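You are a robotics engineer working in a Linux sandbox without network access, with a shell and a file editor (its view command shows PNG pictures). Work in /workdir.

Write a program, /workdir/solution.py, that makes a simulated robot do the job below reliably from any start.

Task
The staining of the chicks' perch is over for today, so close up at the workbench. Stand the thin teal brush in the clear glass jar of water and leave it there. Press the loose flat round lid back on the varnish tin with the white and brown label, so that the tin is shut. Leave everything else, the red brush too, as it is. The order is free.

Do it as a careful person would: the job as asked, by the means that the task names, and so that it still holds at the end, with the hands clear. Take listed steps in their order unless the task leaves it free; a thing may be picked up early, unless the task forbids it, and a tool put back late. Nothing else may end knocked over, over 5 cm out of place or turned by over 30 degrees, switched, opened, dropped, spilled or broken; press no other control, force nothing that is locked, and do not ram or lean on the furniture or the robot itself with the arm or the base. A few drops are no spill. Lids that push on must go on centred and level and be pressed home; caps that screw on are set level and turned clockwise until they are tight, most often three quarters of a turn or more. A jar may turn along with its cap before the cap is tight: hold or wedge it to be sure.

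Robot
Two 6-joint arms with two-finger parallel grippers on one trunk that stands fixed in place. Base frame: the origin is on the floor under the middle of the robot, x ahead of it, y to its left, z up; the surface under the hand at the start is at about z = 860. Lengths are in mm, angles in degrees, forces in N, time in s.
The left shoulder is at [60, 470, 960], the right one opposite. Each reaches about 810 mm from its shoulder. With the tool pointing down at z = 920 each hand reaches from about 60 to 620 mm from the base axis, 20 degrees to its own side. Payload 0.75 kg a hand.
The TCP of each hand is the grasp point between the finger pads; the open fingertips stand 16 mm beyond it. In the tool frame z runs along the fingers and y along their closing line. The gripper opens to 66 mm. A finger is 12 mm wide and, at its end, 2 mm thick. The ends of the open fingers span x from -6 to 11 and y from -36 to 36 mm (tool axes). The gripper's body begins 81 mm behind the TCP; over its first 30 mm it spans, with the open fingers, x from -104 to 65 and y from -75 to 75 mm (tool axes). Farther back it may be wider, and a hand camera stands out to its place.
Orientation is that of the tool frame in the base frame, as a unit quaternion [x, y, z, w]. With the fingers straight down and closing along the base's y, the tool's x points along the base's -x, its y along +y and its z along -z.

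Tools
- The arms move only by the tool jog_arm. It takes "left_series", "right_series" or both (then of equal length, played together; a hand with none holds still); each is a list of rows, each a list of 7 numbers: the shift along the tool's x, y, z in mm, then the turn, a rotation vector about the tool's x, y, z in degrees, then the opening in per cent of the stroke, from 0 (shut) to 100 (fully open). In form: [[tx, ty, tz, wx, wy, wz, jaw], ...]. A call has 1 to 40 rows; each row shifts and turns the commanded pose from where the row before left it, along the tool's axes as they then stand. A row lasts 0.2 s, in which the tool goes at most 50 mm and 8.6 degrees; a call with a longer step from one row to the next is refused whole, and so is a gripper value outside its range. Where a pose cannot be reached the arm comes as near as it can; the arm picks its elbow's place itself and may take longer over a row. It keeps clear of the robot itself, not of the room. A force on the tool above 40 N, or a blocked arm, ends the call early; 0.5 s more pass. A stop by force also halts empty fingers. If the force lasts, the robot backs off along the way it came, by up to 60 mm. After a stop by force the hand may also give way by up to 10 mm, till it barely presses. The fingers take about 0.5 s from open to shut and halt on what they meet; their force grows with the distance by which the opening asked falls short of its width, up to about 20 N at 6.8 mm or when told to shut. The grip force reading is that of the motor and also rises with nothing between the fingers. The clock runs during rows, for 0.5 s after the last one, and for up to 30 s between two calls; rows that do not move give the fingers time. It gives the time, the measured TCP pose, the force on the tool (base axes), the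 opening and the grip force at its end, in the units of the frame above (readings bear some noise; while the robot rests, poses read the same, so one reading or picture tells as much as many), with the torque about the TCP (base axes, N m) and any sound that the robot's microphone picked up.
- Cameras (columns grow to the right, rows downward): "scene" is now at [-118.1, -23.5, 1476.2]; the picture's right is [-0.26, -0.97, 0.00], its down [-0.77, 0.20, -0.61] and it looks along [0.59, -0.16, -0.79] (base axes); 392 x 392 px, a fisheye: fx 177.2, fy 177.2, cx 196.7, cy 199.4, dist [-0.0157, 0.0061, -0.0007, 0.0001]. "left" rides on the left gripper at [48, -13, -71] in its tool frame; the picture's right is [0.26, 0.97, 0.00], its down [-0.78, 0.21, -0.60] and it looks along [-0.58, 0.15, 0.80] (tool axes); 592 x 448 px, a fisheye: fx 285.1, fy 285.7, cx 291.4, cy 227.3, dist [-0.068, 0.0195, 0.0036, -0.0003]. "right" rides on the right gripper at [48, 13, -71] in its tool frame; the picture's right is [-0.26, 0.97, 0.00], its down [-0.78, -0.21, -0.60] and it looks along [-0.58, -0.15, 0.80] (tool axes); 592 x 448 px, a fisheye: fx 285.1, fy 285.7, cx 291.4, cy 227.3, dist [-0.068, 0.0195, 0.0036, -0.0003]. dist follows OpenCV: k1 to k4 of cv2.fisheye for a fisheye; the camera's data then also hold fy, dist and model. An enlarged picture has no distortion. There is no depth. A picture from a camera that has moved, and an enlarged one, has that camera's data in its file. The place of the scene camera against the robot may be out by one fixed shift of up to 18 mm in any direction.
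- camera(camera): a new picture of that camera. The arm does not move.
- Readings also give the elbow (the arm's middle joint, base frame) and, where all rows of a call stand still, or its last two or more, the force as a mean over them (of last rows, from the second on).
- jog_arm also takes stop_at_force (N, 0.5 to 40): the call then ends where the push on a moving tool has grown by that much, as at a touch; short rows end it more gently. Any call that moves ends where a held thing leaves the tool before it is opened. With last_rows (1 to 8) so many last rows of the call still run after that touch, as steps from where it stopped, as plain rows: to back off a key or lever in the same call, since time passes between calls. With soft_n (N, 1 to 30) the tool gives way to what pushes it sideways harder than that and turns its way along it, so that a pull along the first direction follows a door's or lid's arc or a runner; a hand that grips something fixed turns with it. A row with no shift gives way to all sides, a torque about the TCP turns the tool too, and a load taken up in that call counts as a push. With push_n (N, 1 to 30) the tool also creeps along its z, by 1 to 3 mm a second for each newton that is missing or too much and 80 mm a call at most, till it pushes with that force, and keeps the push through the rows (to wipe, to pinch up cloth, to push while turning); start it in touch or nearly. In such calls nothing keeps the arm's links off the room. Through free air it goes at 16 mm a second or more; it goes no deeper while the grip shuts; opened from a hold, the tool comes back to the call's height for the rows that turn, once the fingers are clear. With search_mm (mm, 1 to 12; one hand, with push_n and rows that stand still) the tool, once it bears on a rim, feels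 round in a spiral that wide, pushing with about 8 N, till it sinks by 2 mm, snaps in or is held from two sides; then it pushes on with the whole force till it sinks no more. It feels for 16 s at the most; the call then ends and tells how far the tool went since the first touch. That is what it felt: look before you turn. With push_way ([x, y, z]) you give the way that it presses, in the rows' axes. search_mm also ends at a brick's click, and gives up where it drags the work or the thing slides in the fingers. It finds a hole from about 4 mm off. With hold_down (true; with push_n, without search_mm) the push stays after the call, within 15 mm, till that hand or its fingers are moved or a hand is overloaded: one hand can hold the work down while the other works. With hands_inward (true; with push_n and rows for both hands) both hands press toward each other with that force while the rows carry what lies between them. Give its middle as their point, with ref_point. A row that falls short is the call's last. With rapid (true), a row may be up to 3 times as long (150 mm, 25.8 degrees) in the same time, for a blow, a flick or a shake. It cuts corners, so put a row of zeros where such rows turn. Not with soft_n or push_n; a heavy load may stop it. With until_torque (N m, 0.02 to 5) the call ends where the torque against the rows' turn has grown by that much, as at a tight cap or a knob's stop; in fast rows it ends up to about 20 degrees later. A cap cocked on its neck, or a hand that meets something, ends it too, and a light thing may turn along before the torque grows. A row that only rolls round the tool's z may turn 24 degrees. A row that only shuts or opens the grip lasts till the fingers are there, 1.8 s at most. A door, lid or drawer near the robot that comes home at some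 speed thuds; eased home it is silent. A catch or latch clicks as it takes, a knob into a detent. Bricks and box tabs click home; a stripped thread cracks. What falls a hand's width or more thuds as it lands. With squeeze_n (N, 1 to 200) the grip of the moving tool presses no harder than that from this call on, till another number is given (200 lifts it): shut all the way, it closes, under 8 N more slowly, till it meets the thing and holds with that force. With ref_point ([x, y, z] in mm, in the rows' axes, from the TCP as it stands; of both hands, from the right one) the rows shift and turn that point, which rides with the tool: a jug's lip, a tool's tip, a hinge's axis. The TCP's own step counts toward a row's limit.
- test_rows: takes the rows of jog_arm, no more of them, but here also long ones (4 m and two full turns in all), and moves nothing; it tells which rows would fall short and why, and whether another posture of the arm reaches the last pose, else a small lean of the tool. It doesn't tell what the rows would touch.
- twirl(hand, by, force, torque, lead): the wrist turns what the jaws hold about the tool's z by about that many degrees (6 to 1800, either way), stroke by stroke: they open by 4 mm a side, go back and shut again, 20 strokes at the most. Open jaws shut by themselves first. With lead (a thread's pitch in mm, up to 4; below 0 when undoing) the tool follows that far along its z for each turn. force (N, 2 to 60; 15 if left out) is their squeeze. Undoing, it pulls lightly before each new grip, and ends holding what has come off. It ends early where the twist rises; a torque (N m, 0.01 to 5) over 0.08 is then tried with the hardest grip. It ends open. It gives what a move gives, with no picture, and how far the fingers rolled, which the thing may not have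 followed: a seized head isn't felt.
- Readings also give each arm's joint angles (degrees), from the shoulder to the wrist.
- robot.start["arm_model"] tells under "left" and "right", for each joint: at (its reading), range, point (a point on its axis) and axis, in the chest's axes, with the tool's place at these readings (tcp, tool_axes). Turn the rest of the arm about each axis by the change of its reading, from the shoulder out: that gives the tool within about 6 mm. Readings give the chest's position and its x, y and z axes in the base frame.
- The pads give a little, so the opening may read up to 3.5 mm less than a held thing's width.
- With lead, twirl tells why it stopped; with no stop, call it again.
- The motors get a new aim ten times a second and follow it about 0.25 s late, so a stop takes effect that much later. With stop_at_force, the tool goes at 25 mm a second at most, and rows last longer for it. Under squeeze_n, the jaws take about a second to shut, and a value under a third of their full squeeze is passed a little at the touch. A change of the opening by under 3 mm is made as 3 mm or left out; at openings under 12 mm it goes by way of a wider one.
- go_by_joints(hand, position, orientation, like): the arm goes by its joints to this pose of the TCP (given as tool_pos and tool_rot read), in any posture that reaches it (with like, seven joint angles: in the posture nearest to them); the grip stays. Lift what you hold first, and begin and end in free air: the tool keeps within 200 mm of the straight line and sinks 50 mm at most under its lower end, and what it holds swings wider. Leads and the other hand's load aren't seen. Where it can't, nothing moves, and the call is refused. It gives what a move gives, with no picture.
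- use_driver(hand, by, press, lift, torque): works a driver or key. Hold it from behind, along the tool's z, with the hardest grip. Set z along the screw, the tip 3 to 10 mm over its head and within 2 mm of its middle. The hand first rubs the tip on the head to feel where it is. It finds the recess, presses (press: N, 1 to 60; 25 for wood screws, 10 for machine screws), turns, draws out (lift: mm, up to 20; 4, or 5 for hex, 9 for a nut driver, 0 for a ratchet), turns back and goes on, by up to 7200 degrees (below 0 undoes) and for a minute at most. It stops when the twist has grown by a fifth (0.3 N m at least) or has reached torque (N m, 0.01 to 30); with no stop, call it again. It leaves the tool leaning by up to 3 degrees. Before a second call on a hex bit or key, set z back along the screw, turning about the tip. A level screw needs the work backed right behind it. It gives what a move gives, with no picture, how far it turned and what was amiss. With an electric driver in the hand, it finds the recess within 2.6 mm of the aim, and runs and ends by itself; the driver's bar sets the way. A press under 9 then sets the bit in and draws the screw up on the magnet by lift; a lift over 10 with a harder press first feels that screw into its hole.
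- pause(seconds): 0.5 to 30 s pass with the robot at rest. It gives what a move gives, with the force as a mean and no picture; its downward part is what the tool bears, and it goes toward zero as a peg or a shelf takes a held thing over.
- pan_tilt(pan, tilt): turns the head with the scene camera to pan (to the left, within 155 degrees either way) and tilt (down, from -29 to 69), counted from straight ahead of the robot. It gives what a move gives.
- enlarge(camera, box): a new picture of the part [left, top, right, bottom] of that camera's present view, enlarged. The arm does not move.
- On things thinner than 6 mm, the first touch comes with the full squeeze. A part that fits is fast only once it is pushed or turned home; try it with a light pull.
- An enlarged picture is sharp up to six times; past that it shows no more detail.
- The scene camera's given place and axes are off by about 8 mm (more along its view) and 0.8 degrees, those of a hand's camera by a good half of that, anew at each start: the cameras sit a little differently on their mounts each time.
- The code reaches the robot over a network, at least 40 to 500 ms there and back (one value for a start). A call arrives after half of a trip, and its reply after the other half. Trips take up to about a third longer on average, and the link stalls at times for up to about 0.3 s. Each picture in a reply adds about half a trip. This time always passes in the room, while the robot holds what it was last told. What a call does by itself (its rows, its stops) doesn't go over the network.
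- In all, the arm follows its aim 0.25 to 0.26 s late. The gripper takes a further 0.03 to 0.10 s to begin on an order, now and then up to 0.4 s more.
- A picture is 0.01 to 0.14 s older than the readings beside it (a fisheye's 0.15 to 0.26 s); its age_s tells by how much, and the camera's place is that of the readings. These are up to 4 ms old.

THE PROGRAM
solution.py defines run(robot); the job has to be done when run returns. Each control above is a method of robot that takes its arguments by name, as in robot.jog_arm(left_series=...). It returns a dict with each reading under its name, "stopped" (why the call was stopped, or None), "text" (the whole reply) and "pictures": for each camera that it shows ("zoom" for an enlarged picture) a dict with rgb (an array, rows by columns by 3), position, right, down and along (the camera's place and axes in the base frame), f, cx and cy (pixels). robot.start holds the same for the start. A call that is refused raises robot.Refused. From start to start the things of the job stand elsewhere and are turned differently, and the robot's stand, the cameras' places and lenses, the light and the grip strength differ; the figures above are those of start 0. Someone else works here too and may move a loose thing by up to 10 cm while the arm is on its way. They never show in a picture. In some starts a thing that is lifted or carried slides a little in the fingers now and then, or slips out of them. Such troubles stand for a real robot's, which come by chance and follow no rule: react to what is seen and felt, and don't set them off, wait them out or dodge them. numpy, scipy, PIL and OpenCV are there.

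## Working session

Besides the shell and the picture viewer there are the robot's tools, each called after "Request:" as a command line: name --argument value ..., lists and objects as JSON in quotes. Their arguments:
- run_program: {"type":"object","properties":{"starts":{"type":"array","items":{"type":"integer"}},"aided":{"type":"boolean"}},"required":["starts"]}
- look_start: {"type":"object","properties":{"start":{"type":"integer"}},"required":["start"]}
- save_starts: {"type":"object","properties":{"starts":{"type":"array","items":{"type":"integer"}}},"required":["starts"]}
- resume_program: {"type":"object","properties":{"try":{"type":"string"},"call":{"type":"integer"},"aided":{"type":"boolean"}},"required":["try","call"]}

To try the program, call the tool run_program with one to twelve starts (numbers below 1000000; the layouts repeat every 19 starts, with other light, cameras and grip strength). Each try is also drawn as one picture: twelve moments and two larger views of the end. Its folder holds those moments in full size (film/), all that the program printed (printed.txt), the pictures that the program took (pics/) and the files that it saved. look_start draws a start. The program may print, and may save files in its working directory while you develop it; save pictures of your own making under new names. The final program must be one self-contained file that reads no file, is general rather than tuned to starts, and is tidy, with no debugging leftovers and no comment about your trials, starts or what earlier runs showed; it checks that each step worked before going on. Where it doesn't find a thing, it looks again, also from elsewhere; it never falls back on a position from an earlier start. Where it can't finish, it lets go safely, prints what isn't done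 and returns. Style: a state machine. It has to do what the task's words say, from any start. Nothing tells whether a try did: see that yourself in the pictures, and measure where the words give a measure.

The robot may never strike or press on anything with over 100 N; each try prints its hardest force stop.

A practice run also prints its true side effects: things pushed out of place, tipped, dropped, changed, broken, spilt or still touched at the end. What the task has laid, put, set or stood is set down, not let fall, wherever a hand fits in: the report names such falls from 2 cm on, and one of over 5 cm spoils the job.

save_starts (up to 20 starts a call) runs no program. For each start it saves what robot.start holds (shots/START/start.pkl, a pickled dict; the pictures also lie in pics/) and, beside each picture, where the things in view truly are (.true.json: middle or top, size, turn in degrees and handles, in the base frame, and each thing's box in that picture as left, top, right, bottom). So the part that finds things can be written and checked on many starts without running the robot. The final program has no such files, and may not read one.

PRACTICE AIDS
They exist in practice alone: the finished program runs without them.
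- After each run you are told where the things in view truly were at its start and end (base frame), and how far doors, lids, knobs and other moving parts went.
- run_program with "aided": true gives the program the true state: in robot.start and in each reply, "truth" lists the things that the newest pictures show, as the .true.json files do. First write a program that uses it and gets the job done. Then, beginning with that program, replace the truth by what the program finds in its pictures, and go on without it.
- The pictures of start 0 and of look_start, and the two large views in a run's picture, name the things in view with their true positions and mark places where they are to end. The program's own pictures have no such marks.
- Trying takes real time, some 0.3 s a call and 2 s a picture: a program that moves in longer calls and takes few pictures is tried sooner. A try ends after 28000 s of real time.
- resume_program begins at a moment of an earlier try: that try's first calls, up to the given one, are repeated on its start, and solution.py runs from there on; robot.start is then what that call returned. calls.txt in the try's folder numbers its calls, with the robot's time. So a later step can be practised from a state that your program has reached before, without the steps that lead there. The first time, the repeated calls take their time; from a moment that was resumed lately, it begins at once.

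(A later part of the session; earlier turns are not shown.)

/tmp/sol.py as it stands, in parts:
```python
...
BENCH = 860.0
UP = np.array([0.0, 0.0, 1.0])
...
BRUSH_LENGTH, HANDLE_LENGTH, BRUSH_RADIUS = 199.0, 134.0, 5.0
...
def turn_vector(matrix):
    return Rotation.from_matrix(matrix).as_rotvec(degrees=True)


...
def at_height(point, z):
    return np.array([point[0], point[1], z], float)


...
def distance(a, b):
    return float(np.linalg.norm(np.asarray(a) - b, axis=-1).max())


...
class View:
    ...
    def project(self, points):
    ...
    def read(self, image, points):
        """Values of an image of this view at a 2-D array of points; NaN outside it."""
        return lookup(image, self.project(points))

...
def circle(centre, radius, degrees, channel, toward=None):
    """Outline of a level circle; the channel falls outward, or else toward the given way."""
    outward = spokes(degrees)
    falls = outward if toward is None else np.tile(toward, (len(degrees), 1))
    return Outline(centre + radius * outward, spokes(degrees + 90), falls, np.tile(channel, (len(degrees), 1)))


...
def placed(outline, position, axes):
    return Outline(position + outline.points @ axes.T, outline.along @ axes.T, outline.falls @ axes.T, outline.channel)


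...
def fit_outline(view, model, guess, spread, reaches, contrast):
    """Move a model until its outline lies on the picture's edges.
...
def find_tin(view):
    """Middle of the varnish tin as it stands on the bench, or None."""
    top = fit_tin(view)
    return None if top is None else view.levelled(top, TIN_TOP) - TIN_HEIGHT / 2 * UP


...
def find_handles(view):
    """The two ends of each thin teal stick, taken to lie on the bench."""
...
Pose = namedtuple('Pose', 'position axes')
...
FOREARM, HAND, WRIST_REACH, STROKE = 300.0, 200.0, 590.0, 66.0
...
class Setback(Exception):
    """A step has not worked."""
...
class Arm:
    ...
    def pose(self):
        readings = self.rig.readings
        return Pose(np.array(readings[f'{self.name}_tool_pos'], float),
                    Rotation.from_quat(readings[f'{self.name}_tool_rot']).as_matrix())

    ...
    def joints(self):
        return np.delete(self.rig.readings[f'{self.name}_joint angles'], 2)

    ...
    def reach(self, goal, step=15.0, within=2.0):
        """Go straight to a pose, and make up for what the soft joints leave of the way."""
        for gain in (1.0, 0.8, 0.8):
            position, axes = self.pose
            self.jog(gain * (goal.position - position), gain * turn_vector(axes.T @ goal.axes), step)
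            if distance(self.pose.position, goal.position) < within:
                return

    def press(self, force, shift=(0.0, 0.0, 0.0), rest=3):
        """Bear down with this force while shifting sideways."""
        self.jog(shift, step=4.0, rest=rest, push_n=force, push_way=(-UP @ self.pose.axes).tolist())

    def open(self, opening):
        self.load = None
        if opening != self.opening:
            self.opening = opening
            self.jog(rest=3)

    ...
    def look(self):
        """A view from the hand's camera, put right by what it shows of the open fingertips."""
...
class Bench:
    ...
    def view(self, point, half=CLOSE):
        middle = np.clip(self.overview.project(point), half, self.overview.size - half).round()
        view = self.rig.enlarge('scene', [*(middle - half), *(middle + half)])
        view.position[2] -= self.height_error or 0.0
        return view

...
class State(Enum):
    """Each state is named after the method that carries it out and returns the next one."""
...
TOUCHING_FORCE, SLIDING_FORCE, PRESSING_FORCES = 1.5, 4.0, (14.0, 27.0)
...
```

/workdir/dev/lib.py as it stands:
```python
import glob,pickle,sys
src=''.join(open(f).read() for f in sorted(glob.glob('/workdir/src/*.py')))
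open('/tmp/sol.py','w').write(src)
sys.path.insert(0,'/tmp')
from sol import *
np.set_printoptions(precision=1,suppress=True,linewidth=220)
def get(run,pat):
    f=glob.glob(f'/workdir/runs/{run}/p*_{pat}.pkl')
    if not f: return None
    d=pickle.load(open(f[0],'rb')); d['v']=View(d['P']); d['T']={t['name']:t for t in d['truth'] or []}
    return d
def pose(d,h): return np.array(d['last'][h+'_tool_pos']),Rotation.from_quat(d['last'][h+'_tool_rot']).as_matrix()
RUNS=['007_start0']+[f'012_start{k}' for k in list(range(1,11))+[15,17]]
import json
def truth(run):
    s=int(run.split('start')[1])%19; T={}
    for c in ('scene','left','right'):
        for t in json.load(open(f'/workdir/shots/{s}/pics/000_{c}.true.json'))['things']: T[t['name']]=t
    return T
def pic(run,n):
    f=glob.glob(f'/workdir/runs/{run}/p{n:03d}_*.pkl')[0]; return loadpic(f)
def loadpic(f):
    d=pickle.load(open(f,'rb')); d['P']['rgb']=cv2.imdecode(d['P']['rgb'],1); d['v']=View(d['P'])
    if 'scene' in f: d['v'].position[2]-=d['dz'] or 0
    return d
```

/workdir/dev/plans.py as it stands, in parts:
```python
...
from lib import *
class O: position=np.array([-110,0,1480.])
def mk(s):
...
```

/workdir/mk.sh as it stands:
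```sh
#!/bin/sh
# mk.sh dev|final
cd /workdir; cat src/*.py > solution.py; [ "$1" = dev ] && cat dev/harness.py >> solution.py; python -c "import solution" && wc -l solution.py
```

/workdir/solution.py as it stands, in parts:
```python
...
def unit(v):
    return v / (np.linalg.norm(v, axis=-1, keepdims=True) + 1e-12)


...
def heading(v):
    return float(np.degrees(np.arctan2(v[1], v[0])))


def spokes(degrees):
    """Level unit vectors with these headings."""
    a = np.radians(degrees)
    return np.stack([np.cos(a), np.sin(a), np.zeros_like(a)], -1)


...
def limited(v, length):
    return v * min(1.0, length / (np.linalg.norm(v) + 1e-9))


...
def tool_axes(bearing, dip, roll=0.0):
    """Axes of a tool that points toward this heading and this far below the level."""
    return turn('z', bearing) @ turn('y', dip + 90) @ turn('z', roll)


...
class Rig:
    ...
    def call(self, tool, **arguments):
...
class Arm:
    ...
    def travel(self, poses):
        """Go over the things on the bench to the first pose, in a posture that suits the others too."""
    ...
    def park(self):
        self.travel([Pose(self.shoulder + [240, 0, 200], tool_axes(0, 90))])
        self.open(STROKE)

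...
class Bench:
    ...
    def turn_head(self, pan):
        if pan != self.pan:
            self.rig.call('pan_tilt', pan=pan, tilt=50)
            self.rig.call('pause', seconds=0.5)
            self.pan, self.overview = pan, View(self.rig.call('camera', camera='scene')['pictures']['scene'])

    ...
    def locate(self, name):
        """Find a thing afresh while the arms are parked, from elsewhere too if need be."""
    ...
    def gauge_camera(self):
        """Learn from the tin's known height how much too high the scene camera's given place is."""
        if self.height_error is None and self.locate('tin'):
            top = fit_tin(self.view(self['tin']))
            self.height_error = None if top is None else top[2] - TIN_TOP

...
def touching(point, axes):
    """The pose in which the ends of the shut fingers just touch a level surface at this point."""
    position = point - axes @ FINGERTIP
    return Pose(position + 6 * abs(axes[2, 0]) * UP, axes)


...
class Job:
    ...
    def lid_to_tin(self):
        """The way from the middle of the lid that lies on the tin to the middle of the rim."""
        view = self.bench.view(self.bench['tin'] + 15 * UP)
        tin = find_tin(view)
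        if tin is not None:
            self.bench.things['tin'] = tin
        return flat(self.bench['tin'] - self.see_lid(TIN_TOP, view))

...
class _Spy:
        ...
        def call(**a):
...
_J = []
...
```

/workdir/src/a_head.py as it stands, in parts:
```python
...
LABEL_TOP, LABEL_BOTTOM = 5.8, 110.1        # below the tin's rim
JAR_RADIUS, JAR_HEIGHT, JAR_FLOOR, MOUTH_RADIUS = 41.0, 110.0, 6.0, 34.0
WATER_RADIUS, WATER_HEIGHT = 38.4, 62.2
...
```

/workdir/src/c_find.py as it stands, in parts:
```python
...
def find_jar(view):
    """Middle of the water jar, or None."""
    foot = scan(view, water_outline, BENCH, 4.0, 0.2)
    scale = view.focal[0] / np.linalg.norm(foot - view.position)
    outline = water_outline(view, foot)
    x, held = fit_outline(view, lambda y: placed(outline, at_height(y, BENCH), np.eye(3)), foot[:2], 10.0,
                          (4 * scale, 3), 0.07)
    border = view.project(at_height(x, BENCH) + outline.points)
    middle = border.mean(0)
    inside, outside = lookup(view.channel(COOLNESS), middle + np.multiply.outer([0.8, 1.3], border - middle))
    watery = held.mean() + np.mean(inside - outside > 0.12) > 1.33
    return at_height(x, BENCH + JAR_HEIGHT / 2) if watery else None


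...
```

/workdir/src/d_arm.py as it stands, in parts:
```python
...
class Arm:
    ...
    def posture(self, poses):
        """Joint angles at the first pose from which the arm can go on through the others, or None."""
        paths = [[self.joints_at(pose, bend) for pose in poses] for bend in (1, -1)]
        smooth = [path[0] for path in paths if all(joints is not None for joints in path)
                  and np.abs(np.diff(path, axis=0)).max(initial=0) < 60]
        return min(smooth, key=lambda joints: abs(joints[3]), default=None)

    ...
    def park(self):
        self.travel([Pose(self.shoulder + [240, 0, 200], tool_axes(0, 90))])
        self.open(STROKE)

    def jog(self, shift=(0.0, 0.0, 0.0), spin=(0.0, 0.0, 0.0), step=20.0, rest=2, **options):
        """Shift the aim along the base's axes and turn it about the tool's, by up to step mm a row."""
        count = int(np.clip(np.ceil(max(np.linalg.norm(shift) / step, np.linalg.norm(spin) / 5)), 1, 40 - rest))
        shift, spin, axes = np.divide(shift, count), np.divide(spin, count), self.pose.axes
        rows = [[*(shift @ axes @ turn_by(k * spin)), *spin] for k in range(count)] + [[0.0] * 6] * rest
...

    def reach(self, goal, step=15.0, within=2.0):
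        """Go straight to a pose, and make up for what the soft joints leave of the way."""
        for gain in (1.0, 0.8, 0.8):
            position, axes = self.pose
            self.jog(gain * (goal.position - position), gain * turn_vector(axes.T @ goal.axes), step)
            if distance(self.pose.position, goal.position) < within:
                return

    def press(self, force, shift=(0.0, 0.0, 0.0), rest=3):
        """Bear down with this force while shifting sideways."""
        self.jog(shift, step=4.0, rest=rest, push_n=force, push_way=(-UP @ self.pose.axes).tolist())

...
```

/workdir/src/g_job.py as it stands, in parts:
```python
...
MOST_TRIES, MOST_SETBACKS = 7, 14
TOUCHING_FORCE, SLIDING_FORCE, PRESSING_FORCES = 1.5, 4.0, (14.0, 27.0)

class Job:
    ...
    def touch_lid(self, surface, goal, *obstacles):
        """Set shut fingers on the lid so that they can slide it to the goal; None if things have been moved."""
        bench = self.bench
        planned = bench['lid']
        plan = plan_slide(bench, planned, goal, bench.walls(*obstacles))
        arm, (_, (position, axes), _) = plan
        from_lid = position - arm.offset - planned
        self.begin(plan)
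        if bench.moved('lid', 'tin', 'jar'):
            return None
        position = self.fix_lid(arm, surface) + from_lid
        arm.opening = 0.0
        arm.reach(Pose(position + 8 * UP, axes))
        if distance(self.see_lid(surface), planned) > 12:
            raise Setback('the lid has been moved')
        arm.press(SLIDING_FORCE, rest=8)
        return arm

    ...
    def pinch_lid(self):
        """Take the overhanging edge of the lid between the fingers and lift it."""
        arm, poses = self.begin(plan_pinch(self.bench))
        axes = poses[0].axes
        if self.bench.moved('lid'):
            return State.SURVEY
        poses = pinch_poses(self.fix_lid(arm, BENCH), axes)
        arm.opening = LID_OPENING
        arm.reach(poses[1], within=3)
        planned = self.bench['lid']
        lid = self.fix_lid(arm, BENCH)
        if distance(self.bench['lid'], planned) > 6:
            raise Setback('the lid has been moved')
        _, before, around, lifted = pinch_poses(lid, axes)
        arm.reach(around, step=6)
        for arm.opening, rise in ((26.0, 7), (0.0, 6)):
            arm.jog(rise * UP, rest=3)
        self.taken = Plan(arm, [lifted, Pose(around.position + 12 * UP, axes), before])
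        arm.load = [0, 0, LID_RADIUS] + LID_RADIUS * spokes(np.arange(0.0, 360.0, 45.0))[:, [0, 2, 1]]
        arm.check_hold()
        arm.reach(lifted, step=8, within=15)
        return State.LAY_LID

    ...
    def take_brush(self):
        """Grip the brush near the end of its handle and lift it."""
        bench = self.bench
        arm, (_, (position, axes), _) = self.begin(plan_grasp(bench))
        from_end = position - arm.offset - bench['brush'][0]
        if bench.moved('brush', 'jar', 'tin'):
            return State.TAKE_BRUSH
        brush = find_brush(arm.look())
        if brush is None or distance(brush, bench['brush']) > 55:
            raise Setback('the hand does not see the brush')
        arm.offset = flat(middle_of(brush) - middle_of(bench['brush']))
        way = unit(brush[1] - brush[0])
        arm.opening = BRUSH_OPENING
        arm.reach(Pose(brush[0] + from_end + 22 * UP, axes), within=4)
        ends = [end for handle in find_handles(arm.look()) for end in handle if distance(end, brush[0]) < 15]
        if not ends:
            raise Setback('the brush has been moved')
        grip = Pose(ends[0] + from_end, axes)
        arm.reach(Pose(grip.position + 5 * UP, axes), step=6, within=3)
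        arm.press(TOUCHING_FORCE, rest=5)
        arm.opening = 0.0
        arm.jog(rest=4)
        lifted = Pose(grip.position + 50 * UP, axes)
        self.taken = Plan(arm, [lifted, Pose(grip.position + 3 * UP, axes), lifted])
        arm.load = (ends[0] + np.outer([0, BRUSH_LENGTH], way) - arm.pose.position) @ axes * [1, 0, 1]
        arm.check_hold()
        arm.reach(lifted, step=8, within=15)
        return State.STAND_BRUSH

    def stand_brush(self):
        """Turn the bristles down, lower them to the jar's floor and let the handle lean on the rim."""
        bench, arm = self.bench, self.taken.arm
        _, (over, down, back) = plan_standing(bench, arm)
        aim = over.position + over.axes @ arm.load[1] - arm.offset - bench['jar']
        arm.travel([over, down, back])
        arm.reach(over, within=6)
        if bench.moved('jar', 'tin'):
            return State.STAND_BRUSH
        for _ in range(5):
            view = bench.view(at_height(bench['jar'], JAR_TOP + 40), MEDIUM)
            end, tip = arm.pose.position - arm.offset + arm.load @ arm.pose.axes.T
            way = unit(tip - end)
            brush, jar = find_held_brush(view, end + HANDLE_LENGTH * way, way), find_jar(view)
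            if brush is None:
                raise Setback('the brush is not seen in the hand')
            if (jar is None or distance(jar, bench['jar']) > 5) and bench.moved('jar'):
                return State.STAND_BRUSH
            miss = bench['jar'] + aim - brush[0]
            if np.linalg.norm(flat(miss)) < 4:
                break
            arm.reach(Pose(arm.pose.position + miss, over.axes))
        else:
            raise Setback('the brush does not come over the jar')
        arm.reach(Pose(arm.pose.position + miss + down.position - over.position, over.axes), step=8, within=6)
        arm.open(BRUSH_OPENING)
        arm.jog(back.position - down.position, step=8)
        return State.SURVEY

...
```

View /workdir/v/a.png

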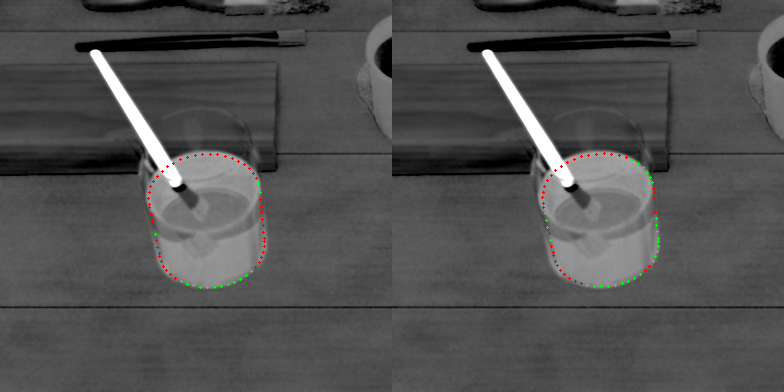

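```bash
cd /workdir && cat > ed.py <<'E'
def sub(f,a,b):
    p='/workdir/'+(f if '/' in f else [x for x in __import__('glob').glob('src/*.py') if x[4]==f][0]); s=open(p).read()
    assert s.count(a)==1,(s.count(a),a); open(p,'w').write(s.replace(a,b))
def between(f,a,b,new):
    p='/workdir/'+(f if '/' in f else [x for x in __import__('glob').glob('src/*.py') if x[4]==f][0]); s=open(p).read()
    assert s.count(a)==1,(s.count(a),a); i=s.index(a); j=s.index(b,i); open(p,'w').write(s[:i]+new+s[j:])
E
python - <<'E'
from ed import *
sub('a',"41.0, 110.0, 6.0, 34.0","41.0, 110.0, 5.5, 34.0")
between('c',"    x, held = fit_outline(view, lambda y: placed(outline, at_height(y, BENCH)","    middle = border",'''
    def water(x):
        return placed(outline, at_height(x, BENCH), np.diag(x[[2, 2, 3]]))

    x, held = fit_outline(view, water, [*foot[:2], 1, 1], np.array([10, 10, 0.01, 0.03]), (4 * scale, 4, 3), 0.07)
    border = view.project(water(x).points)
''')
sub('d',"key=lambda joints: abs(joints[3]), default=None)","key=lambda joints: np.abs(joints - self.joints).sum() + abs(joints[3]), default=None)")
between('d',"    def reach(","    def press(",'''    def reach(self, goal, step=15.0, within=2.0, rounds=4):
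        """Go straight to a pose, and make up for what the soft joints leave of the way."""
        for _ in range(rounds):
            position, axes = self.pose
            self.jog(goal.position - position, turn_vector(axes.T @ goal.axes), step)
            if distance(self.pose.position, goal.position) < within:
                return

''')
sub('d','''        self.open(STROKE)

    def jog''','''        self.open(STROKE)
        if self.mount_error is None:
            self.jog()
            self.look()

    def jog''')
sub('g',"((26.0, 7), (0.0, 6))","((26.0, 11), (0.0, 8))")
between('g',"        ends = [end for handle","        arm.opening = 0.0\n        arm.jog(rest=4)",'''        shifts = [end - brush[0] for handle in find_handles(arm.look()) for end in handle]
        shift = min(shifts, key=np.linalg.norm, default=np.inf)
        if np.linalg.norm(shift) > 30:
            raise Setback('the brush has been moved')
        brush += shift - (shift @ way) * way
        grip = Pose(brush[0] + from_end, axes)
        arm.reach(Pose(grip.position + 2 * UP, axes), step=6, within=3, rounds=2)
        arm.press(TOUCHING_FORCE, rest=8)
''')
sub('g',"arm.load = (ends[0] + np.outer([0, BRUSH_LENGTH], way) - arm.pose.position)","arm.load = (brush - arm.pose.position)")
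sub('g',"= 1.5, 4.0, (14.0, 27.0)","= 3.0, 4.0, (14.0, 27.0)")
sub('g',"down.position - over.position, over.axes), step=8, within=6)","down.position - over.position, over.axes), 8, 6, rounds=2)")
sub('g','''            miss = bench['jar'] + aim - brush[0]
''','''            if abs(np.cross(way, brush[1]) @ arm.pose.axes[:, 1]) > np.sin(np.radians(4)):
                seen = brush[0] - np.outer([BRUSH_LENGTH, 0], brush[1])
                arm.load = (seen + arm.offset - arm.pose.position) @ arm.pose.axes * [1, 0, 1]
                return State.STAND_BRUSH
            miss = bench['jar'] + aim - brush[0]
''')
sub('dev/plans.py',"class O:","Arm.joints=property(lambda s:np.array([0,0,90,0,70,0]))\nclass O:")
E
./mk.sh dev; cat > log.sh <<'E'
#!/bin/sh
# log.sh RUN FROM_PATTERN N
grep -v 'pic scene enlarge<view<[a-z_]*$' /workdir/runs/$1/printed.txt | grep -A$3 -m1 "$2" | cut -c1-${4:-170}
E
cat > res.py <<'E'
import sys,glob,re
for r in sorted(glob.glob(f'/workdir/runs/{sys.argv[1]}*'),key=lambda r:(r.split('_')[0],int(r.split('start')[1]))):
    L=open(r+'/printed.txt').read().splitlines(); s=int(r.split('start')[1])
    print(r.split('/')[-1],f'L{s%19}',[l.split()[:2] for l in L if re.match(r'#\d+ t',l)][-1:],*[l[:230] for l in L if not re.match(r'#| |STATE|\.|$',l)],sep='\n    ' if len(sys.argv)>2 else ' | ')
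E
chmod +x log.sh
```

```text
1240 solution.py
```

Request:
run_program --starts '[0]' --aided true

```text
start 0: the program ran to its end; ended at 579 s after 583 calls; force stops 0; side effects: varnish was pushed out of place; picture: runs/015_start0/film.png
truly, at the start (base frame, mm): teal brush middle [302.0, 244.0, 865.0], turned -90.0 degrees; water jar middle [415.0, 93.0, 915.0], turned 65.0 degrees; wood varnish tin middle [408.0, -257.0, 918.0], turned 91.0 degrees; lid middle [290.0, -140.0, 862.0], turned -90.0 degrees; short perch rail middle [535.0, 360.0, 879.0], turned -89.0 degrees; stain cup middle [560.0, -70.0, 896.0], turned -90.0 degrees; open stain tin middle [550.0, -440.0, 918.0], turned -90.0 degrees; right bench drawer middle [416.0, -190.0, 730.0], slid to 0.0 (shut 0.0, open 330.0)
truly, at the end (base frame, mm): teal brush middle [285.0, 270.0, 865.0], turned -104.0 degrees; water jar middle [415.0, 93.0, 915.0], turned 65.0 degrees; wood varnish tin middle [560.0, -248.0, 918.0], turned 161.0 degrees; open stain tin middle [550.0, -440.0, 918.0], turned -90.0 degrees; short perch rail middle [535.0, 360.0, 879.0], turned -89.0 degrees; lid middle [556.0, -250.0, 979.0], turned 1.0 degrees
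truly, parts that move: right bench drawer slides from 0 (shut) to 330 (open) mm: 0 at the start, 0 to 0 on the way, 0 at the end; middle bench drawer slides from 0 (shut) to 330 (open) mm: 0 at the start, 0 to 0 on the way, 0 at the end; left bench drawer slides from 0 (shut) to 330 (open) mm: 0 at the start, 0 to 0 on the way, 0 at the end
ind_brush [[310.4, 371.2, 865.0], [269.5, 176.4, 865.0]]
#563 pic scene enlarge<view<track
      find_jar [413.2, 98.1, 915.0]
#564 pic scene enlarge<view<track
      find_tin [557.1, -241.9, 918.5]
#565 pic left enlarge<look<take_brush
      find_brush [[308.9, 367.9, 865.0], [279.5, 171.1, 865.0]]
#566 t551.6 l jog<reach<take_brush  [300.8, 334.0, 899.2] F [1.5, -2.6, 7.0] w 26.0
#567 pic left enlarge<look<take_brush
#568 t553.5 l jog<reach<take_brush  [305.0, 333.2, 876.2] F [1.3, -1.4, 7.8] w 26.0
#569 t555.9 l jog<press<take_brush 3.0 [305.2, 333.3, 875.7] F [-0.5, -1.2, 11.0] w 25.6
#570 t557.6 l jog<take_brush<w  [306.3, 333.5, 875.7] F [2.9, -3.5, 9.3] w 6.8 br=[290, 269, 865, -104, 1, 860]
#571 t560.0 l jog<reach<take_brush  [298.6, 336.8, 913.9] F [-0.2, -0.6, -10.4] w 6.8 br=[281, 272, 903, -104, 4, 897]
STATE stand_brush
  PLAN stand the brush in the jar left cost/room [7.5, 29.6] z [-0.8, -9.9, -1.4] q [26.2, 11.5, 87.1, -95.1, -67.4, 83.9] off [4.2, -4.3, 0.0]
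#572 t561.2 l travel<stand_brush<w  [294.7, 339.7, 1027.0] F [7.0, -6.1, 2.8] w 6.8 br=[280, 274, 1022, -105, 15, 1007]
stand_brush: go_by_joints was refused: it found no way there; nothing moved
STATE recover
#574 t562.5 l travel<put_back<recover  [300.2, 336.4, 923.1] F [-9.5, 5.4, -1.9] w 6.8 br=[283, 272, 912, -105, 7, 906]
#575 t565.1 l jog<reach<put_back  [309.5, 331.2, 882.2] F [1.9, -0.7, 6.6] w 6.8 br=[293, 267, 871, -104, 6, 865]
#576 t566.5 l jog<reach<put_back  [302.8, 333.8, 876.3] F [7.4, -3.3, 3.6] w 6.8 br=[286, 270, 865, -104, 8, 859]
#577 t568.0 l jog<open<put_back  [302.6, 333.8, 875.9] F [6.8, -3.4, 6.0] w 25.6 br=[285, 270, 865, -104, 0, 860]
#578 t570.4 l jog<reach<put_back  [299.6, 336.7, 917.4] F [-0.8, -0.9, -10.8] w 25.8
#579 t571.7 l jog<reach<put_back  [303.9, 334.0, 926.9] F [1.7, -2.6, -6.2] w 25.8
#580 t573.9 l jog<draw_back<recover  [305.0, 333.3, 967.1] F [1.7, -1.8, -6.8] w 25.8
#581 t574.9 l travel<park<recover  [297.7, 337.4, 1027.4] F [8.6, -6.3, 1.3] w 25.8
#582 t577.0 l travel<park<recover  [298.7, 469.2, 1156.3] F [-11.0, -1.5, -11.2] w 25.8
#583 t578.6 l jog<open<park  [298.8, 469.7, 1156.7] F [-8.6, -0.3, -11.3] w 65.8
Not done: the lid is not pressed home on the varnish tin.
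Not done: the teal brush does not stand in the jar.
END {'survey': 14, 'press_lid': 8, 'recover': 14, 'take_brush': 6, 'stand_brush': 6} {'br': [285, 270, 865, -104, 0, 860], 'jar': [415, 93, 915, 65, 0], 'tin': [560, -248, 918, 161, 0], 'lid': [556, -250, 979, 1, 0, 977]}
```

```bash
cd /workdir && python res.py 015 1 | uniq -c; ./log.sh 015_start0 'STATE lay' 95 190 | grep -v 'find_jar'
```

```text
      1 015_start0
      1     L0
      1     [['#583', 't578.6']]
      5     press_lid: the lid does not follow the fingers
      2     press_lid: the lid is not where it should be
      1     press_lid: tried too often
      4     stand_brush: go_by_joints was refused: it found no way there; nothing moved
      1     stand_brush: go_by_joints was stopped: stopped (left hand): the held thing left the tool; the commanded pose is now the measured one
      1     recover: the left hand is empty
      1     stand_brush: go_by_joints was refused: it found no way there; nothing moved
      1     Not done: the lid is not pressed home on the varnish tin.
      1     Not done: the teal brush does not stand in the jar.
      1     END {'survey': 14, 'press_lid': 8, 'recover': 14, 'take_brush': 6, 'stand_brush': 6} {'br': [285, 270, 865, -104, 0, 860], 'jar': [415, 93, 915, 65, 0], 'tin': [560, -248, 918, 161, 0], 'lid': [556, -250, 979, 1, 0, 977]}
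STATE lay_lid
  PLAN lay the lid on the tin right cost/room [4.2, 306.4] z [9.8, 1.7, -0.7] q [69.5, -12.2, 151.2, -111.3, 67.4, -127.8] off [-7.6, 8.3, -0.0]
#65 t55.4 r travel<lay_lid<w  [175.2, -147.3, 1065.8] F [-3.5, 12.3, 1.7] w 2.4 lid=[233, -152, 1031, -92, 41, 982]
#66 t57.0 r travel<lay_lid<w  [323.7, -253.6, 1088.9] F [2.4, 12.9, 0.0] w 2.4 lid=[391, -262, 1085, -81, 5, 1079]
      find_tin [405.9, -250.8, 918.5]
#69 t59.4 r jog<reach<lay_lid  [324.1, -255.8, 1030.7] F [2.5, 1.6, 7.7] w 2.4 lid=[392, -263, 1031, -80, 3, 1026]
      find_tin [407.5, -251.9, 918.5]
      find_lid [393.3, -258.3, 1029.1]
#71 t62.2 r jog<reach<lay_lid  [313.2, -254.1, 995.7] F [3.4, 2.2, 7.5] w 2.4 lid=[381, -262, 998, -80, 2, 993]
      find_tin [406.3, -251.6, 918.5]
      find_lid [381.6, -256.8, 995.4]
#73 t64.2 r jog<reach<lay_lid  [311.6, -254.1, 981.3] F [2.6, 2.8, 8.1] w 2.4 lid=[379, -261, 983, -81, 3, 979]
      find_tin [406.1, -253.8, 918.5]
      find_lid [379.1, -256.1, 982.0]
#75 t66.2 r jog<open<lay_lid  [310.8, -254.1, 980.8] F [3.6, 0.3, 7.7] w 21.6 lid=[379, -261, 979, -81, 0, 977]
#76 t68.5 r jog<lay_lid<w  [261.9, -261.3, 978.3] F [2.3, 10.2, -8.4] w 21.6
      find_lid [379.5, -256.0, 976.9]
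STATE press_lid
      find_tin [405.8, -251.0, 918.5]
      find_lid [377.4, -255.5, 978.6]
  PLAN slide the lid right cost/room [38.2, 285.1] z [0.0, -0.0, -10.0] q [32.1, 1.1, 87.4, -0.0, 91.5, 72.9] off [-7.6, 8.3, -0.0]
#79 t71.1 r jog<open<begin  [261.7, -261.6, 978.3] F [0.7, 10.8, -8.4] w 65.6
#80 t72.7 r travel<begin<touch_lid  [259.7, -333.6, 1118.6] F [-4.5, 5.3, -3.7] w 65.6
#81 t74.7 r travel<begin<touch_lid  [301.6, -351.6, 1076.4] F [-5.0, -8.9, -6.7] w 65.6
#82 t76.6 r travel<begin<touch_lid  [367.6, -276.9, 1061.1] F [-13.1, -7.6, -9.3] w 65.6
#83 t77.8 r jog<begin<touch_lid  [367.6, -276.4, 1061.4] F [-8.7, -4.6, -5.7] w 65.6
      find_lid [379.1, -256.1, 977.2]
      find_tin [406.0, -250.9, 918.5]
#87 pic right enlarge<look<fix_lid
      find_lid [383.1, -257.4, 979.5]
      find_lid [379.7, -256.3, 976.7]
#89 t80.5 r jog<reach<touch_lid  [382.9, -285.1, 1009.3] F [1.9, 2.2, 7.5] w 0.0
#90 t81.7 r jog<reach<touch_lid  [383.9, -286.7, 1004.0] F [-0.7, -0.6, 2.8] w 0.0
      find_lid [379.2, -256.1, 977.1]
#92 t84.1 r jog<press<touch_lid 4.0 [383.5, -287.4, 995.7] F [-2.4, -1.3, 6.4] w 0.0
      find_tin None
      find_lid [376.9, -254.9, 979.2]
#94 t86.8 r jog<press<slide_lid 4.0 [401.2, -283.4, 995.4] F [-18.8, -6.9, 13.1] w 0.0 lid=[397, -257, 979, -80, 1, 976]
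      find_tin [405.3, -250.9, 918.5]
      find_lid [395.6, -251.1, 977.9]
#96 t89.0 r jog<press<slide_lid 4.0 [409.7, -281.9, 995.6] F [-20.7, -6.9, 13.5] w 0.0 tin=[409, -257, 918, 92, 0] lid=[404, -255, 979, -79, 1, 976]
      find_tin [407.4, -251.2, 918.5]
      find_lid [404.4, -250.2, 976.8]
#98 t90.9 r jog<press<slide_lid 4.0 [412.6, -282.3, 995.4] F [-22.6, -7.5, 12.0] w 0.0 tin=[411, -258, 919, 93, 0] lid=[406, -256, 979, -77, 1, 975]
      find_tin [409.3, -251.4, 918.5]
      find_lid [405.0, -249.8, 978.4]
#100 t92.8 r jog<press<slide_lid 4.0 [416.2, -283.5, 995.2] F [-20.9, -6.1, 14.0] w 0.0 tin=[414, -258, 919, 95, 0] lid=[408, -257, 979, -75, 1, 975]
      find_tin [412.0, -252.3, 918.5]
      find_lid [407.8, -251.1, 978.1]
#102 t94.6 r jog<press<slide_lid 4.0 [420.4, -284.3, 995.2] F [-20.3, -4.5, 14.3] w 0.0 tin=[416, -260, 919, 96, 0] lid=[411, -258, 979, -73, 1, 975]
      find_tin [414.6, -253.3, 918.5]
      find_lid [411.3, -252.7, 977.3]
#104 t96.5 r jog<press<slide_lid 4.0 [424.7, -285.0, 995.3] F [-19.1, -2.6, 14.5] w 0.0 tin=[419, -261, 919, 98, 0] lid=[414, -259, 979, -70, 2, 975]
      find_tin [417.3, -254.3, 918.5]
      find_lid [414.5, -254.1, 977.0]
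#106 t98.4 r jog<press<slide_lid 4.0 [428.4, -286.0, 995.3] F [-21.7, -4.8, 11.5] w 0.0 tin=[421, -262, 919, 100, 0] lid=[416, -260, 979, -68, 2, 975]
      find_tin [419.9, -255.5, 918.5]
      find_lid [416.2, -255.1, 977.6]
#108 t100.4 r jog<press<slide_lid 4.0 [432.9, -286.8, 995.3] F [-20.6, -4.4, 15.7] w 0.0 tin=[424, -263, 919, 101, 0] lid=[419, -262, 979, -65, 2, 975]
      find_tin [422.7, -256.7, 918.5]
      find_lid [419.0, -256.5, 977.6]
#110 t102.3 r jog<press<slide_lid 4.0 [436.4, -287.4, 995.3] F [-20.0, -3.7, 14.2] w 0.0 tin=[427, -264, 919, 103, 0] lid=[422, -263, 979, -63, 2, 975]
      find_tin [425.0, -257.8, 918.5]
      find_lid [422.1, -258.0, 977.3]
#112 t104.0 r jog<press<slide_lid 4.0 [440.8, -288.3, 995.2] F [-21.1, -4.3, 12.6] w 0.0 tin=[430, -265, 919, 104, 0] lid=[425, -264, 979, -61, 2, 975]
      find_tin [428.0, -258.7, 918.5]
      find_lid [425.2, -259.0, 977.3]
#114 t105.7 r jog<press<slide_lid 4.0 [444.2, -288.1, 995.3] F [-23.7, -5.0, 12.8] w 0.0 tin=[432, -265, 919, 104, 0] lid=[428, -264, 979, -60, 2, 976]
      find_tin [430.2, -259.6, 918.5]
      find_lid [427.6, -258.9, 978.1]
#116 t107.5 r jog<press<slide_lid 4.0 [447.6, -289.3, 995.5] F [-21.5, -3.4, 12.4] w 0.0 tin=[431, -265, 919, 104, 0] lid=[431, -265, 979, -60, 0, 977]
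      find_tin [430.0, -259.5, 918.5]
      find_lid [431.4, -260.2, 977.3]
#118 t110.2 r jog<press<press_lid 14.0 [450.6, -289.5, 995.6] F [-0.8, 3.4, 32.7] w 0.0 tin=[432, -266, 919, 105, 0] lid=[434, -265, 979, -60, 0, 977]
#119 t112.5 r jog<press<press_lid 27.0 [451.2, -289.5, 995.4] F [1.3, 4.4, 34.7] w 0.0 lid=[435, -265, 979, -60, 0, 977]
#120 t114.9 r jog<press<press_lid 4.0 [451.2, -289.5, 995.8] F [-13.7, -2.3, 7.1] w 0.0 tin=[432, -266, 918, 105, 0] lid=[435, -266, 979, -60, 0, 977]
      find_tin [429.9, -259.7, 918.5]
      find_lid [434.6, -260.3, 977.5]
#122 t117.6 r jog<press<press_lid 14.0 [452.1, -289.5, 995.5] F [3.5, 5.2, 31.8] w 0.0 tin=[432, -266, 919, 105, 0] lid=[435, -266, 979, -59, 0, 977]
#123 t120.0 r jog<press<press_lid 27.0 [452.6, -289.7, 995.5] F [5.9, 5.2, 35.3] w 0.0 lid=[436, -266, 979, -59, 0, 977]
#124 t122.4 r jog<press<press_lid 4.0 [452.5, -289.8, 995.9] F [-10.3, -1.8, 7.5] w 0.0 tin=[432, -266, 918, 105, 0]
      find_tin [430.0, -259.9, 918.5]
      find_lid [436.0, -260.6, 977.5]
#126 t124.3 r jog<press<slide_lid 4.0 [450.9, -291.1, 996.0] F [-2.4, 0.4, 6.1] w 0.0 lid=[434, -267, 979, -59, 0, 977]
#127 pic scene enlarge<view<lid_to_tin lid=[434, -268, 979, -59, 0, 977]
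      find_tin [430.0, -259.9, 918.5]
      find_lid [435.3, -262.0, 977.1]
#128 t126.1 r jog<press<slide_lid 4.0 [447.9, -292.8, 996.1] F [5.4, 1.7, 8.2] w 0.0 lid=[432, -269, 979, -59, 0, 977]
#129 pic scene enlarge<view<lid_to_tin lid=[431, -269, 979, -59, 0, 977]
      find_tin [430.0, -260.0, 918.5]
      find_lid [432.1, -263.5, 977.5]
#130 t127.9 r jog<press<slide_lid 4.0 [447.4, -292.8, 996.1] F [11.6, 1.8, 13.4] w 0.0 lid=[431, -269, 979, -60, 0, 977]
      find_tin [429.9, -259.9, 918.5]
      find_lid [430.3, -263.8, 977.9]
```

```bash
cd /workdir && cat runs/011_start0/printed.txt | cut -c1-200; grep 'press_lid 27\|press_lid 14' runs/015_start0/printed.txt | cut -c1-190 | head -40;  grep -B6 'held thing left' runs/015_start0/printed.txt | cut -c1-200 | head -8
```

```text
touch [-6. -5. 61.] 0 [977.0, 980.0] [ 406.5 -261.4  996.1] 12.9 []
drag [-6. -4. 61.] 0 [977.0, 980.0] [ 406.6 -261.4  996.1] 13.4 []
press [-5. -4. 61.] 0 [977.0, 980.0] [ 406.7 -261.3  996.3] 32.5 []
drag [-6. -5. 61.] 0 [977.0, 980.0] [ 406.1 -261.7  996.3] -1.6 []
press [-5. -4. 61.] 0 [977.0, 980.0] [ 407.5 -260.8  996.1] 34.2 []
drag [-5. -4. 61.] 0 [977.0, 980.0] [ 407.5 -260.9  996.3] -1.3 []
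press [-4. -3. 61.] 0 [977.0, 980.0] [ 409.1 -260.   995.8] 33.1 []
drag [-4. -3. 61.] 0 [977.0, 980.0] [ 408.6 -260.4  996.4] -1.5 []
press [-4. -3. 61.] 0 [977.0, 980.0] [ 410.  -259.3  995.8] 34.4 []
drag [-4. -3. 61.] 0 [977.0, 980.0] [ 409.8 -259.5  996.2] -1.6 []
press [ 0.  0. 61.] 0 [977.0, 981.0] [ 413.2 -256.9  996.8] 33.6 ['heard: snap']
drag [ 0.  0. 61.] 0 [978.0, 981.0] [ 411.9 -257.7  997.1] -0.6 []
press [ 0.  0. 61.] 0 [977.0, 981.0] [ 412.2 -257.5  997. ] 34.1 []
done [ 0.  0. 61.] 0 [978.0, 981.0] [ 411.1 -258.2  996.9] -2.0 []
end [ 0.  0. 61.] 0 [978.0, 981.0] [ 409.6 -257.5 1046.7] -7.3 []
{'name': 'lid', 'centre': [409.0, -257.0, 979.0], 'size': [105.0, 105.0, 4.0], 'yaw': -96.0, 'tilt': 0, 'foot_top_z': [978.0, 981.0]}
#118 t110.2 r jog<press<press_lid 14.0 [450.6, -289.5, 995.6] F [-0.8, 3.4, 32.7] w 0.0 tin=[432, -266, 919, 105, 0] lid=[434, -265, 979, -60, 0, 977]
#119 t112.5 r jog<press<press_lid 27.0 [451.2, -289.5, 995.4] F [1.3, 4.4, 34.7] w 0.0 lid=[435, -265, 979, -60, 0, 977]
#122 t117.6 r jog<press<press_lid 14.0 [452.1, -289.5, 995.5] F [3.5, 5.2, 31.8] w 0.0 tin=[432, -266, 919, 105, 0] lid=[435, -266, 979, -59, 0, 977]
#123 t120.0 r jog<press<press_lid 27.0 [452.6, -289.7, 995.5] F [5.9, 5.2, 35.3] w 0.0 lid=[436, -266, 979, -59, 0, 977]
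#544 t529.3 l jog<reach<take_brush  [297.8, 306.3, 878.1] F [1.8, -2.5, 6.7] w 25.8
#545 t531.7 l jog<press<take_brush 3.0 [298.0, 306.8, 875.4] F [-2.3, 0.3, 5.8] w 25.4
#546 t533.4 l jog<take_brush<w  [298.0, 307.0, 875.5] F [-4.5, 2.2, 3.4] w 6.8 br=[281, 242, 865, -104, 0, 860]
#547 t535.8 l jog<reach<take_brush  [293.4, 310.2, 913.8] F [0.9, -0.4, -11.0] w 6.8 br=[275, 245, 901, -105, 2, 893]
STATE stand_brush
  PLAN stand the brush in the jar left cost/room [7.5, 29.4] z [-0.8, -9.9, -1.4] q [26.2, 11.6, 86.7, -95.2, -67.4, 84.2] off [4.7, -4.8, 0.0]
#548 t537.2 l travel<stand_brush<w  [292.4, 311.0, 1013.9] F [-2.6, 3.2, 0.7] w 0.0 br=[291, 269, 865, -102, 0, 860] stopped (left hand): the held thing left the tool; the commanded pose is now the me
stand_brush: go_by_joints was stopped: stopped (left hand): the held thing left the tool; the commanded pose is now the measured one
```

```bash
cd /workdir && cat > dev/x1.py <<'E'

def run(robot):
    J = Job(_Spy(robot)); _J.append(J); b = J.bench; arm = J.arms[1]
    J.rig.call('pause', seconds=0.5); arm.opening = 22.
    b.turn_head(0); arm.park(); b.gauge_camera(); b.locate('tin'); b.locate('lid')
    axes = tool_axes(-41, 90); off = np.array([3.4, -1.1, 0])
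    way = J.lid_to_tin(); spot = 27 * spokes(heading(way) - 125)
    p = touching(b['lid'] + off + spot + 1.5 * UP, axes)
    arm.travel([Pose(p.position + 50 * UP, axes)]); arm.opening = 0.
    arm.reach(Pose(p.position + 8 * UP, axes)); arm.press(3, rest=8)
    for k in range(7):
        m = J.lid_to_tin(); print('MISS', m)
        if np.linalg.norm(m) < 1.3: break
        arm.press(3, limited(0.7 * m, 15))
    u = unit(way)
    arm.press(3, -5 * u); print('MISS', J.lid_to_tin())
    for f in (6, 9, 12, 16, 22):
        arm.press(f, rest=8); print('MISS', J.lid_to_tin())
    arm.reach(Pose(arm.pose.position + 20 * UP, axes), step=5); print('MISS', J.lid_to_tin())
    arm.opening = 44.
    p = touching(b['lid'] + off + 1.5 * UP, axes); arm.reach(Pose(p.position + 8 * UP, axes))
    for f in (3, 6, 9, 12, 16, 22):
        arm.press(f, rest=8); print('MISS', J.lid_to_tin())
E
./mk.sh dev; cat dev/x1.py >> solution.py
```

```text
1240 solution.py
```

Request:
resume_program --try "015_start0" --call 76 --aided true

```text
start 0: the program crashed; ended at 128 s after 69 calls; force stops 0; side effects: none; picture: runs/016_start0/film.png
truly, at the start (base frame, mm): teal brush middle [302.0, 244.0, 865.0], turned -90.0 degrees; water jar middle [415.0, 93.0, 915.0], turned 65.0 degrees; wood varnish tin middle [408.0, -257.0, 918.0], turned 91.0 degrees; lid middle [290.0, -140.0, 862.0], turned -90.0 degrees; short perch rail middle [535.0, 360.0, 879.0], turned -89.0 degrees; stain cup middle [560.0, -70.0, 896.0], turned -90.0 degrees; open stain tin middle [550.0, -440.0, 918.0], turned -90.0 degrees; right bench drawer middle [416.0, -190.0, 730.0], slid to 0.0 (shut 0.0, open 330.0)
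truly, at the end (base frame, mm): teal brush middle [302.0, 244.0, 865.0], turned -90.0 degrees; water jar middle [415.0, 93.0, 915.0], turned 65.0 degrees; wood varnish tin middle [408.0, -257.0, 918.0], turned 91.0 degrees; lid middle [379.0, -261.0, 979.0], turned -81.0 degrees; open stain tin middle [550.0, -440.0, 918.0], turned -90.0 degrees; short perch rail middle [535.0, 360.0, 879.0], turned -89.0 degrees
truly, parts that move: right bench drawer slides from 0 (shut) to 330 (open) mm: 0 at the start, 0 to 0 on the way, 0 at the end; middle bench drawer slides from 0 (shut) to 330 (open) mm: 0 at the start, 0 to 0 on the way, 0 at the end
    find_tin None
#31 t97.0 r travel<other_views<search  [301.8, -329.2, 1115.6] F [7.9, 4.7, 10.5] w 65.6
#32 pic right enlarge<look<other_views
#33 t98.7 r travel<other_views<search  [300.2, -90.9, 1113.4] F [-8.9, -19.3, -14.4] w 65.6
#34 pic right enlarge<look<other_views
#35 t100.8 r travel<park<other_views  [305.9, -469.3, 1155.5] F [11.8, 0.5, 8.8] w 65.6
      find_tin None
      find_tin None
#39 pic scene enlarge<view<sweep
      find_tin None
#40 pic scene enlarge<view<sweep
      find_tin None
#41 pic scene enlarge<view<sweep
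      find_tin None
#45 pic scene enlarge<view<sweep
      find_tin None
#46 pic scene enlarge<view<sweep
      find_tin None
#47 pic scene enlarge<view<sweep
      find_tin None
#51 pic scene enlarge<view<sweep
      find_tin None
#52 pic scene enlarge<view<sweep
      find_tin None
#53 pic scene enlarge<view<sweep
      find_tin None
#54 t114.9 l travel<other_views<search  [303.1, 329.3, 1113.6] F [12.2, -6.2, 9.3] w 66.0
#55 pic left enlarge<look<other_views
#56 t116.6 l travel<other_views<search  [300.1, 91.2, 1114.1] F [-9.2, 18.0, -14.0] w 66.0
#57 pic left enlarge<look<other_views
#58 t118.7 l travel<park<other_views  [305.6, 469.6, 1155.0] F [12.0, -0.5, 8.1] w 66.0
      find_tin None
      find_tin None
#59 t120.6 r travel<other_views<search  [302.4, -328.9, 1114.5] F [9.9, 6.1, 9.5] w 65.6
#60 pic right enlarge<look<other_views
#61 t122.3 r travel<other_views<search  [300.4, -90.8, 1113.4] F [-9.5, -19.0, -14.2] w 65.6
#62 pic right enlarge<look<other_views
#63 t124.4 r travel<park<other_views  [305.8, -469.6, 1155.3] F [11.7, 0.8, 8.7] w 65.6
      find_tin None
      find_tin None
#67 pic scene enlarge<view<sweep
      find_lid None
#68 pic scene enlarge<view<sweep
      find_lid [387.0, -260.1, 966.0]
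#69 pic scene enlarge<view<search
      find_lid [378.4, -255.9, 974.4]
Traceback (most recent call last):
  File "solution.py", line 1247, in run
    way = J.lid_to_tin(); spot = 27 * spokes(heading(way) - 125)
  File "solution.py", line 1067, in lid_to_tin
    view = self.bench.view(self.bench['tin'] + 15 * UP)
                           ~~~~~~~~~~^^^^^^^
  File "solution.py", line 664, in __getitem__
    raise Setback(f'the {name} is not to be seen')
<run_path>.Setback: the tin is not to be seen
```

```bash
cd /workdir && grep 'MISS\|press\|reach\|rror\|Setback' runs/016*/printed.txt | cut -c1-170 | sed 's/jog<//'
```

```text
      find_mount_error [-0.1, 0.1, 2.0]
      find_mount_error [1.5, -3.3, 0.6]
    raise Setback(f'the {name} is not to be seen')
<run_path>.Setback: the tin is not to be seen
```

```bash
cd /workdir && cat > /tmp/t2.py <<'E'
import sys,time; sys.path.insert(0,'dev')
from lib import *
import sol
L=[]; fo=sol.fit_outline
def spy(v,m,*a):
    x,h=fo(v,m,*a); L.append((m(x),x,h)); return x,h
sol.fit_outline=spy
ims=[]
for r,n in (('016_start0',69),('016_start0',68),('015_start0',93),('015_start0',78),('015_start0',95),('015_start0',97),('015_start0',117),('015_start0',74)):
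    d=pic(r,n); v=d['v']; t=find_tin(v); o,x,held=L[-1]; print(n,t,x,held.reshape(4,-1).mean(1))
    im=d['P']['rgb'][...,::-1].copy()
    for p,h in zip(v.project(o.points),held): cv2.circle(im,tuple(int(a) for a in p),1,(0,255,0) if h else (0,0,255),-1)
    ims.append(im)
cv2.imwrite('v/a.png',np.vstack([np.hstack(ims[:4]),np.hstack(ims[4:])]))
E
python /tmp/t2.py
```

```text
69 None [ 404.8 -251.2  946.7    0.7    0.1] [0.5 1.  0.8 0. ]
68 None [ 404.6 -250.5  946.5    0.3   -0.2] [0.6 1.  0.8 0. ]
93 None [ 404.9 -251.2  950.     0.6    0.2] [0.5 1.  0.8 0. ]
78 [ 405.8 -251.   918.5] [ 404.  -250.2  978.8   -0.3   -0.3] [0.4 1.  0.2 1. ]
95 [ 405.3 -250.9  918.5] [ 404.6 -250.6  977.7   -0.2   -0.7] [0.9 1.  0.9 1. ]
97 [ 407.4 -251.2  918.5] [ 406.8 -250.9  977.5   -0.3    0.1] [0.9 1.  1.  1. ]
117 [ 430.  -259.5  918.5] [ 429.4 -259.3  977.5   -0.3    0.1] [0.9 1.  1.  1. ]
74 [ 406.1 -253.8  918.5] [ 387.5 -244.8  995.2   -0.4   -3.5] [0.5 0.9 0.2 1. ]
```

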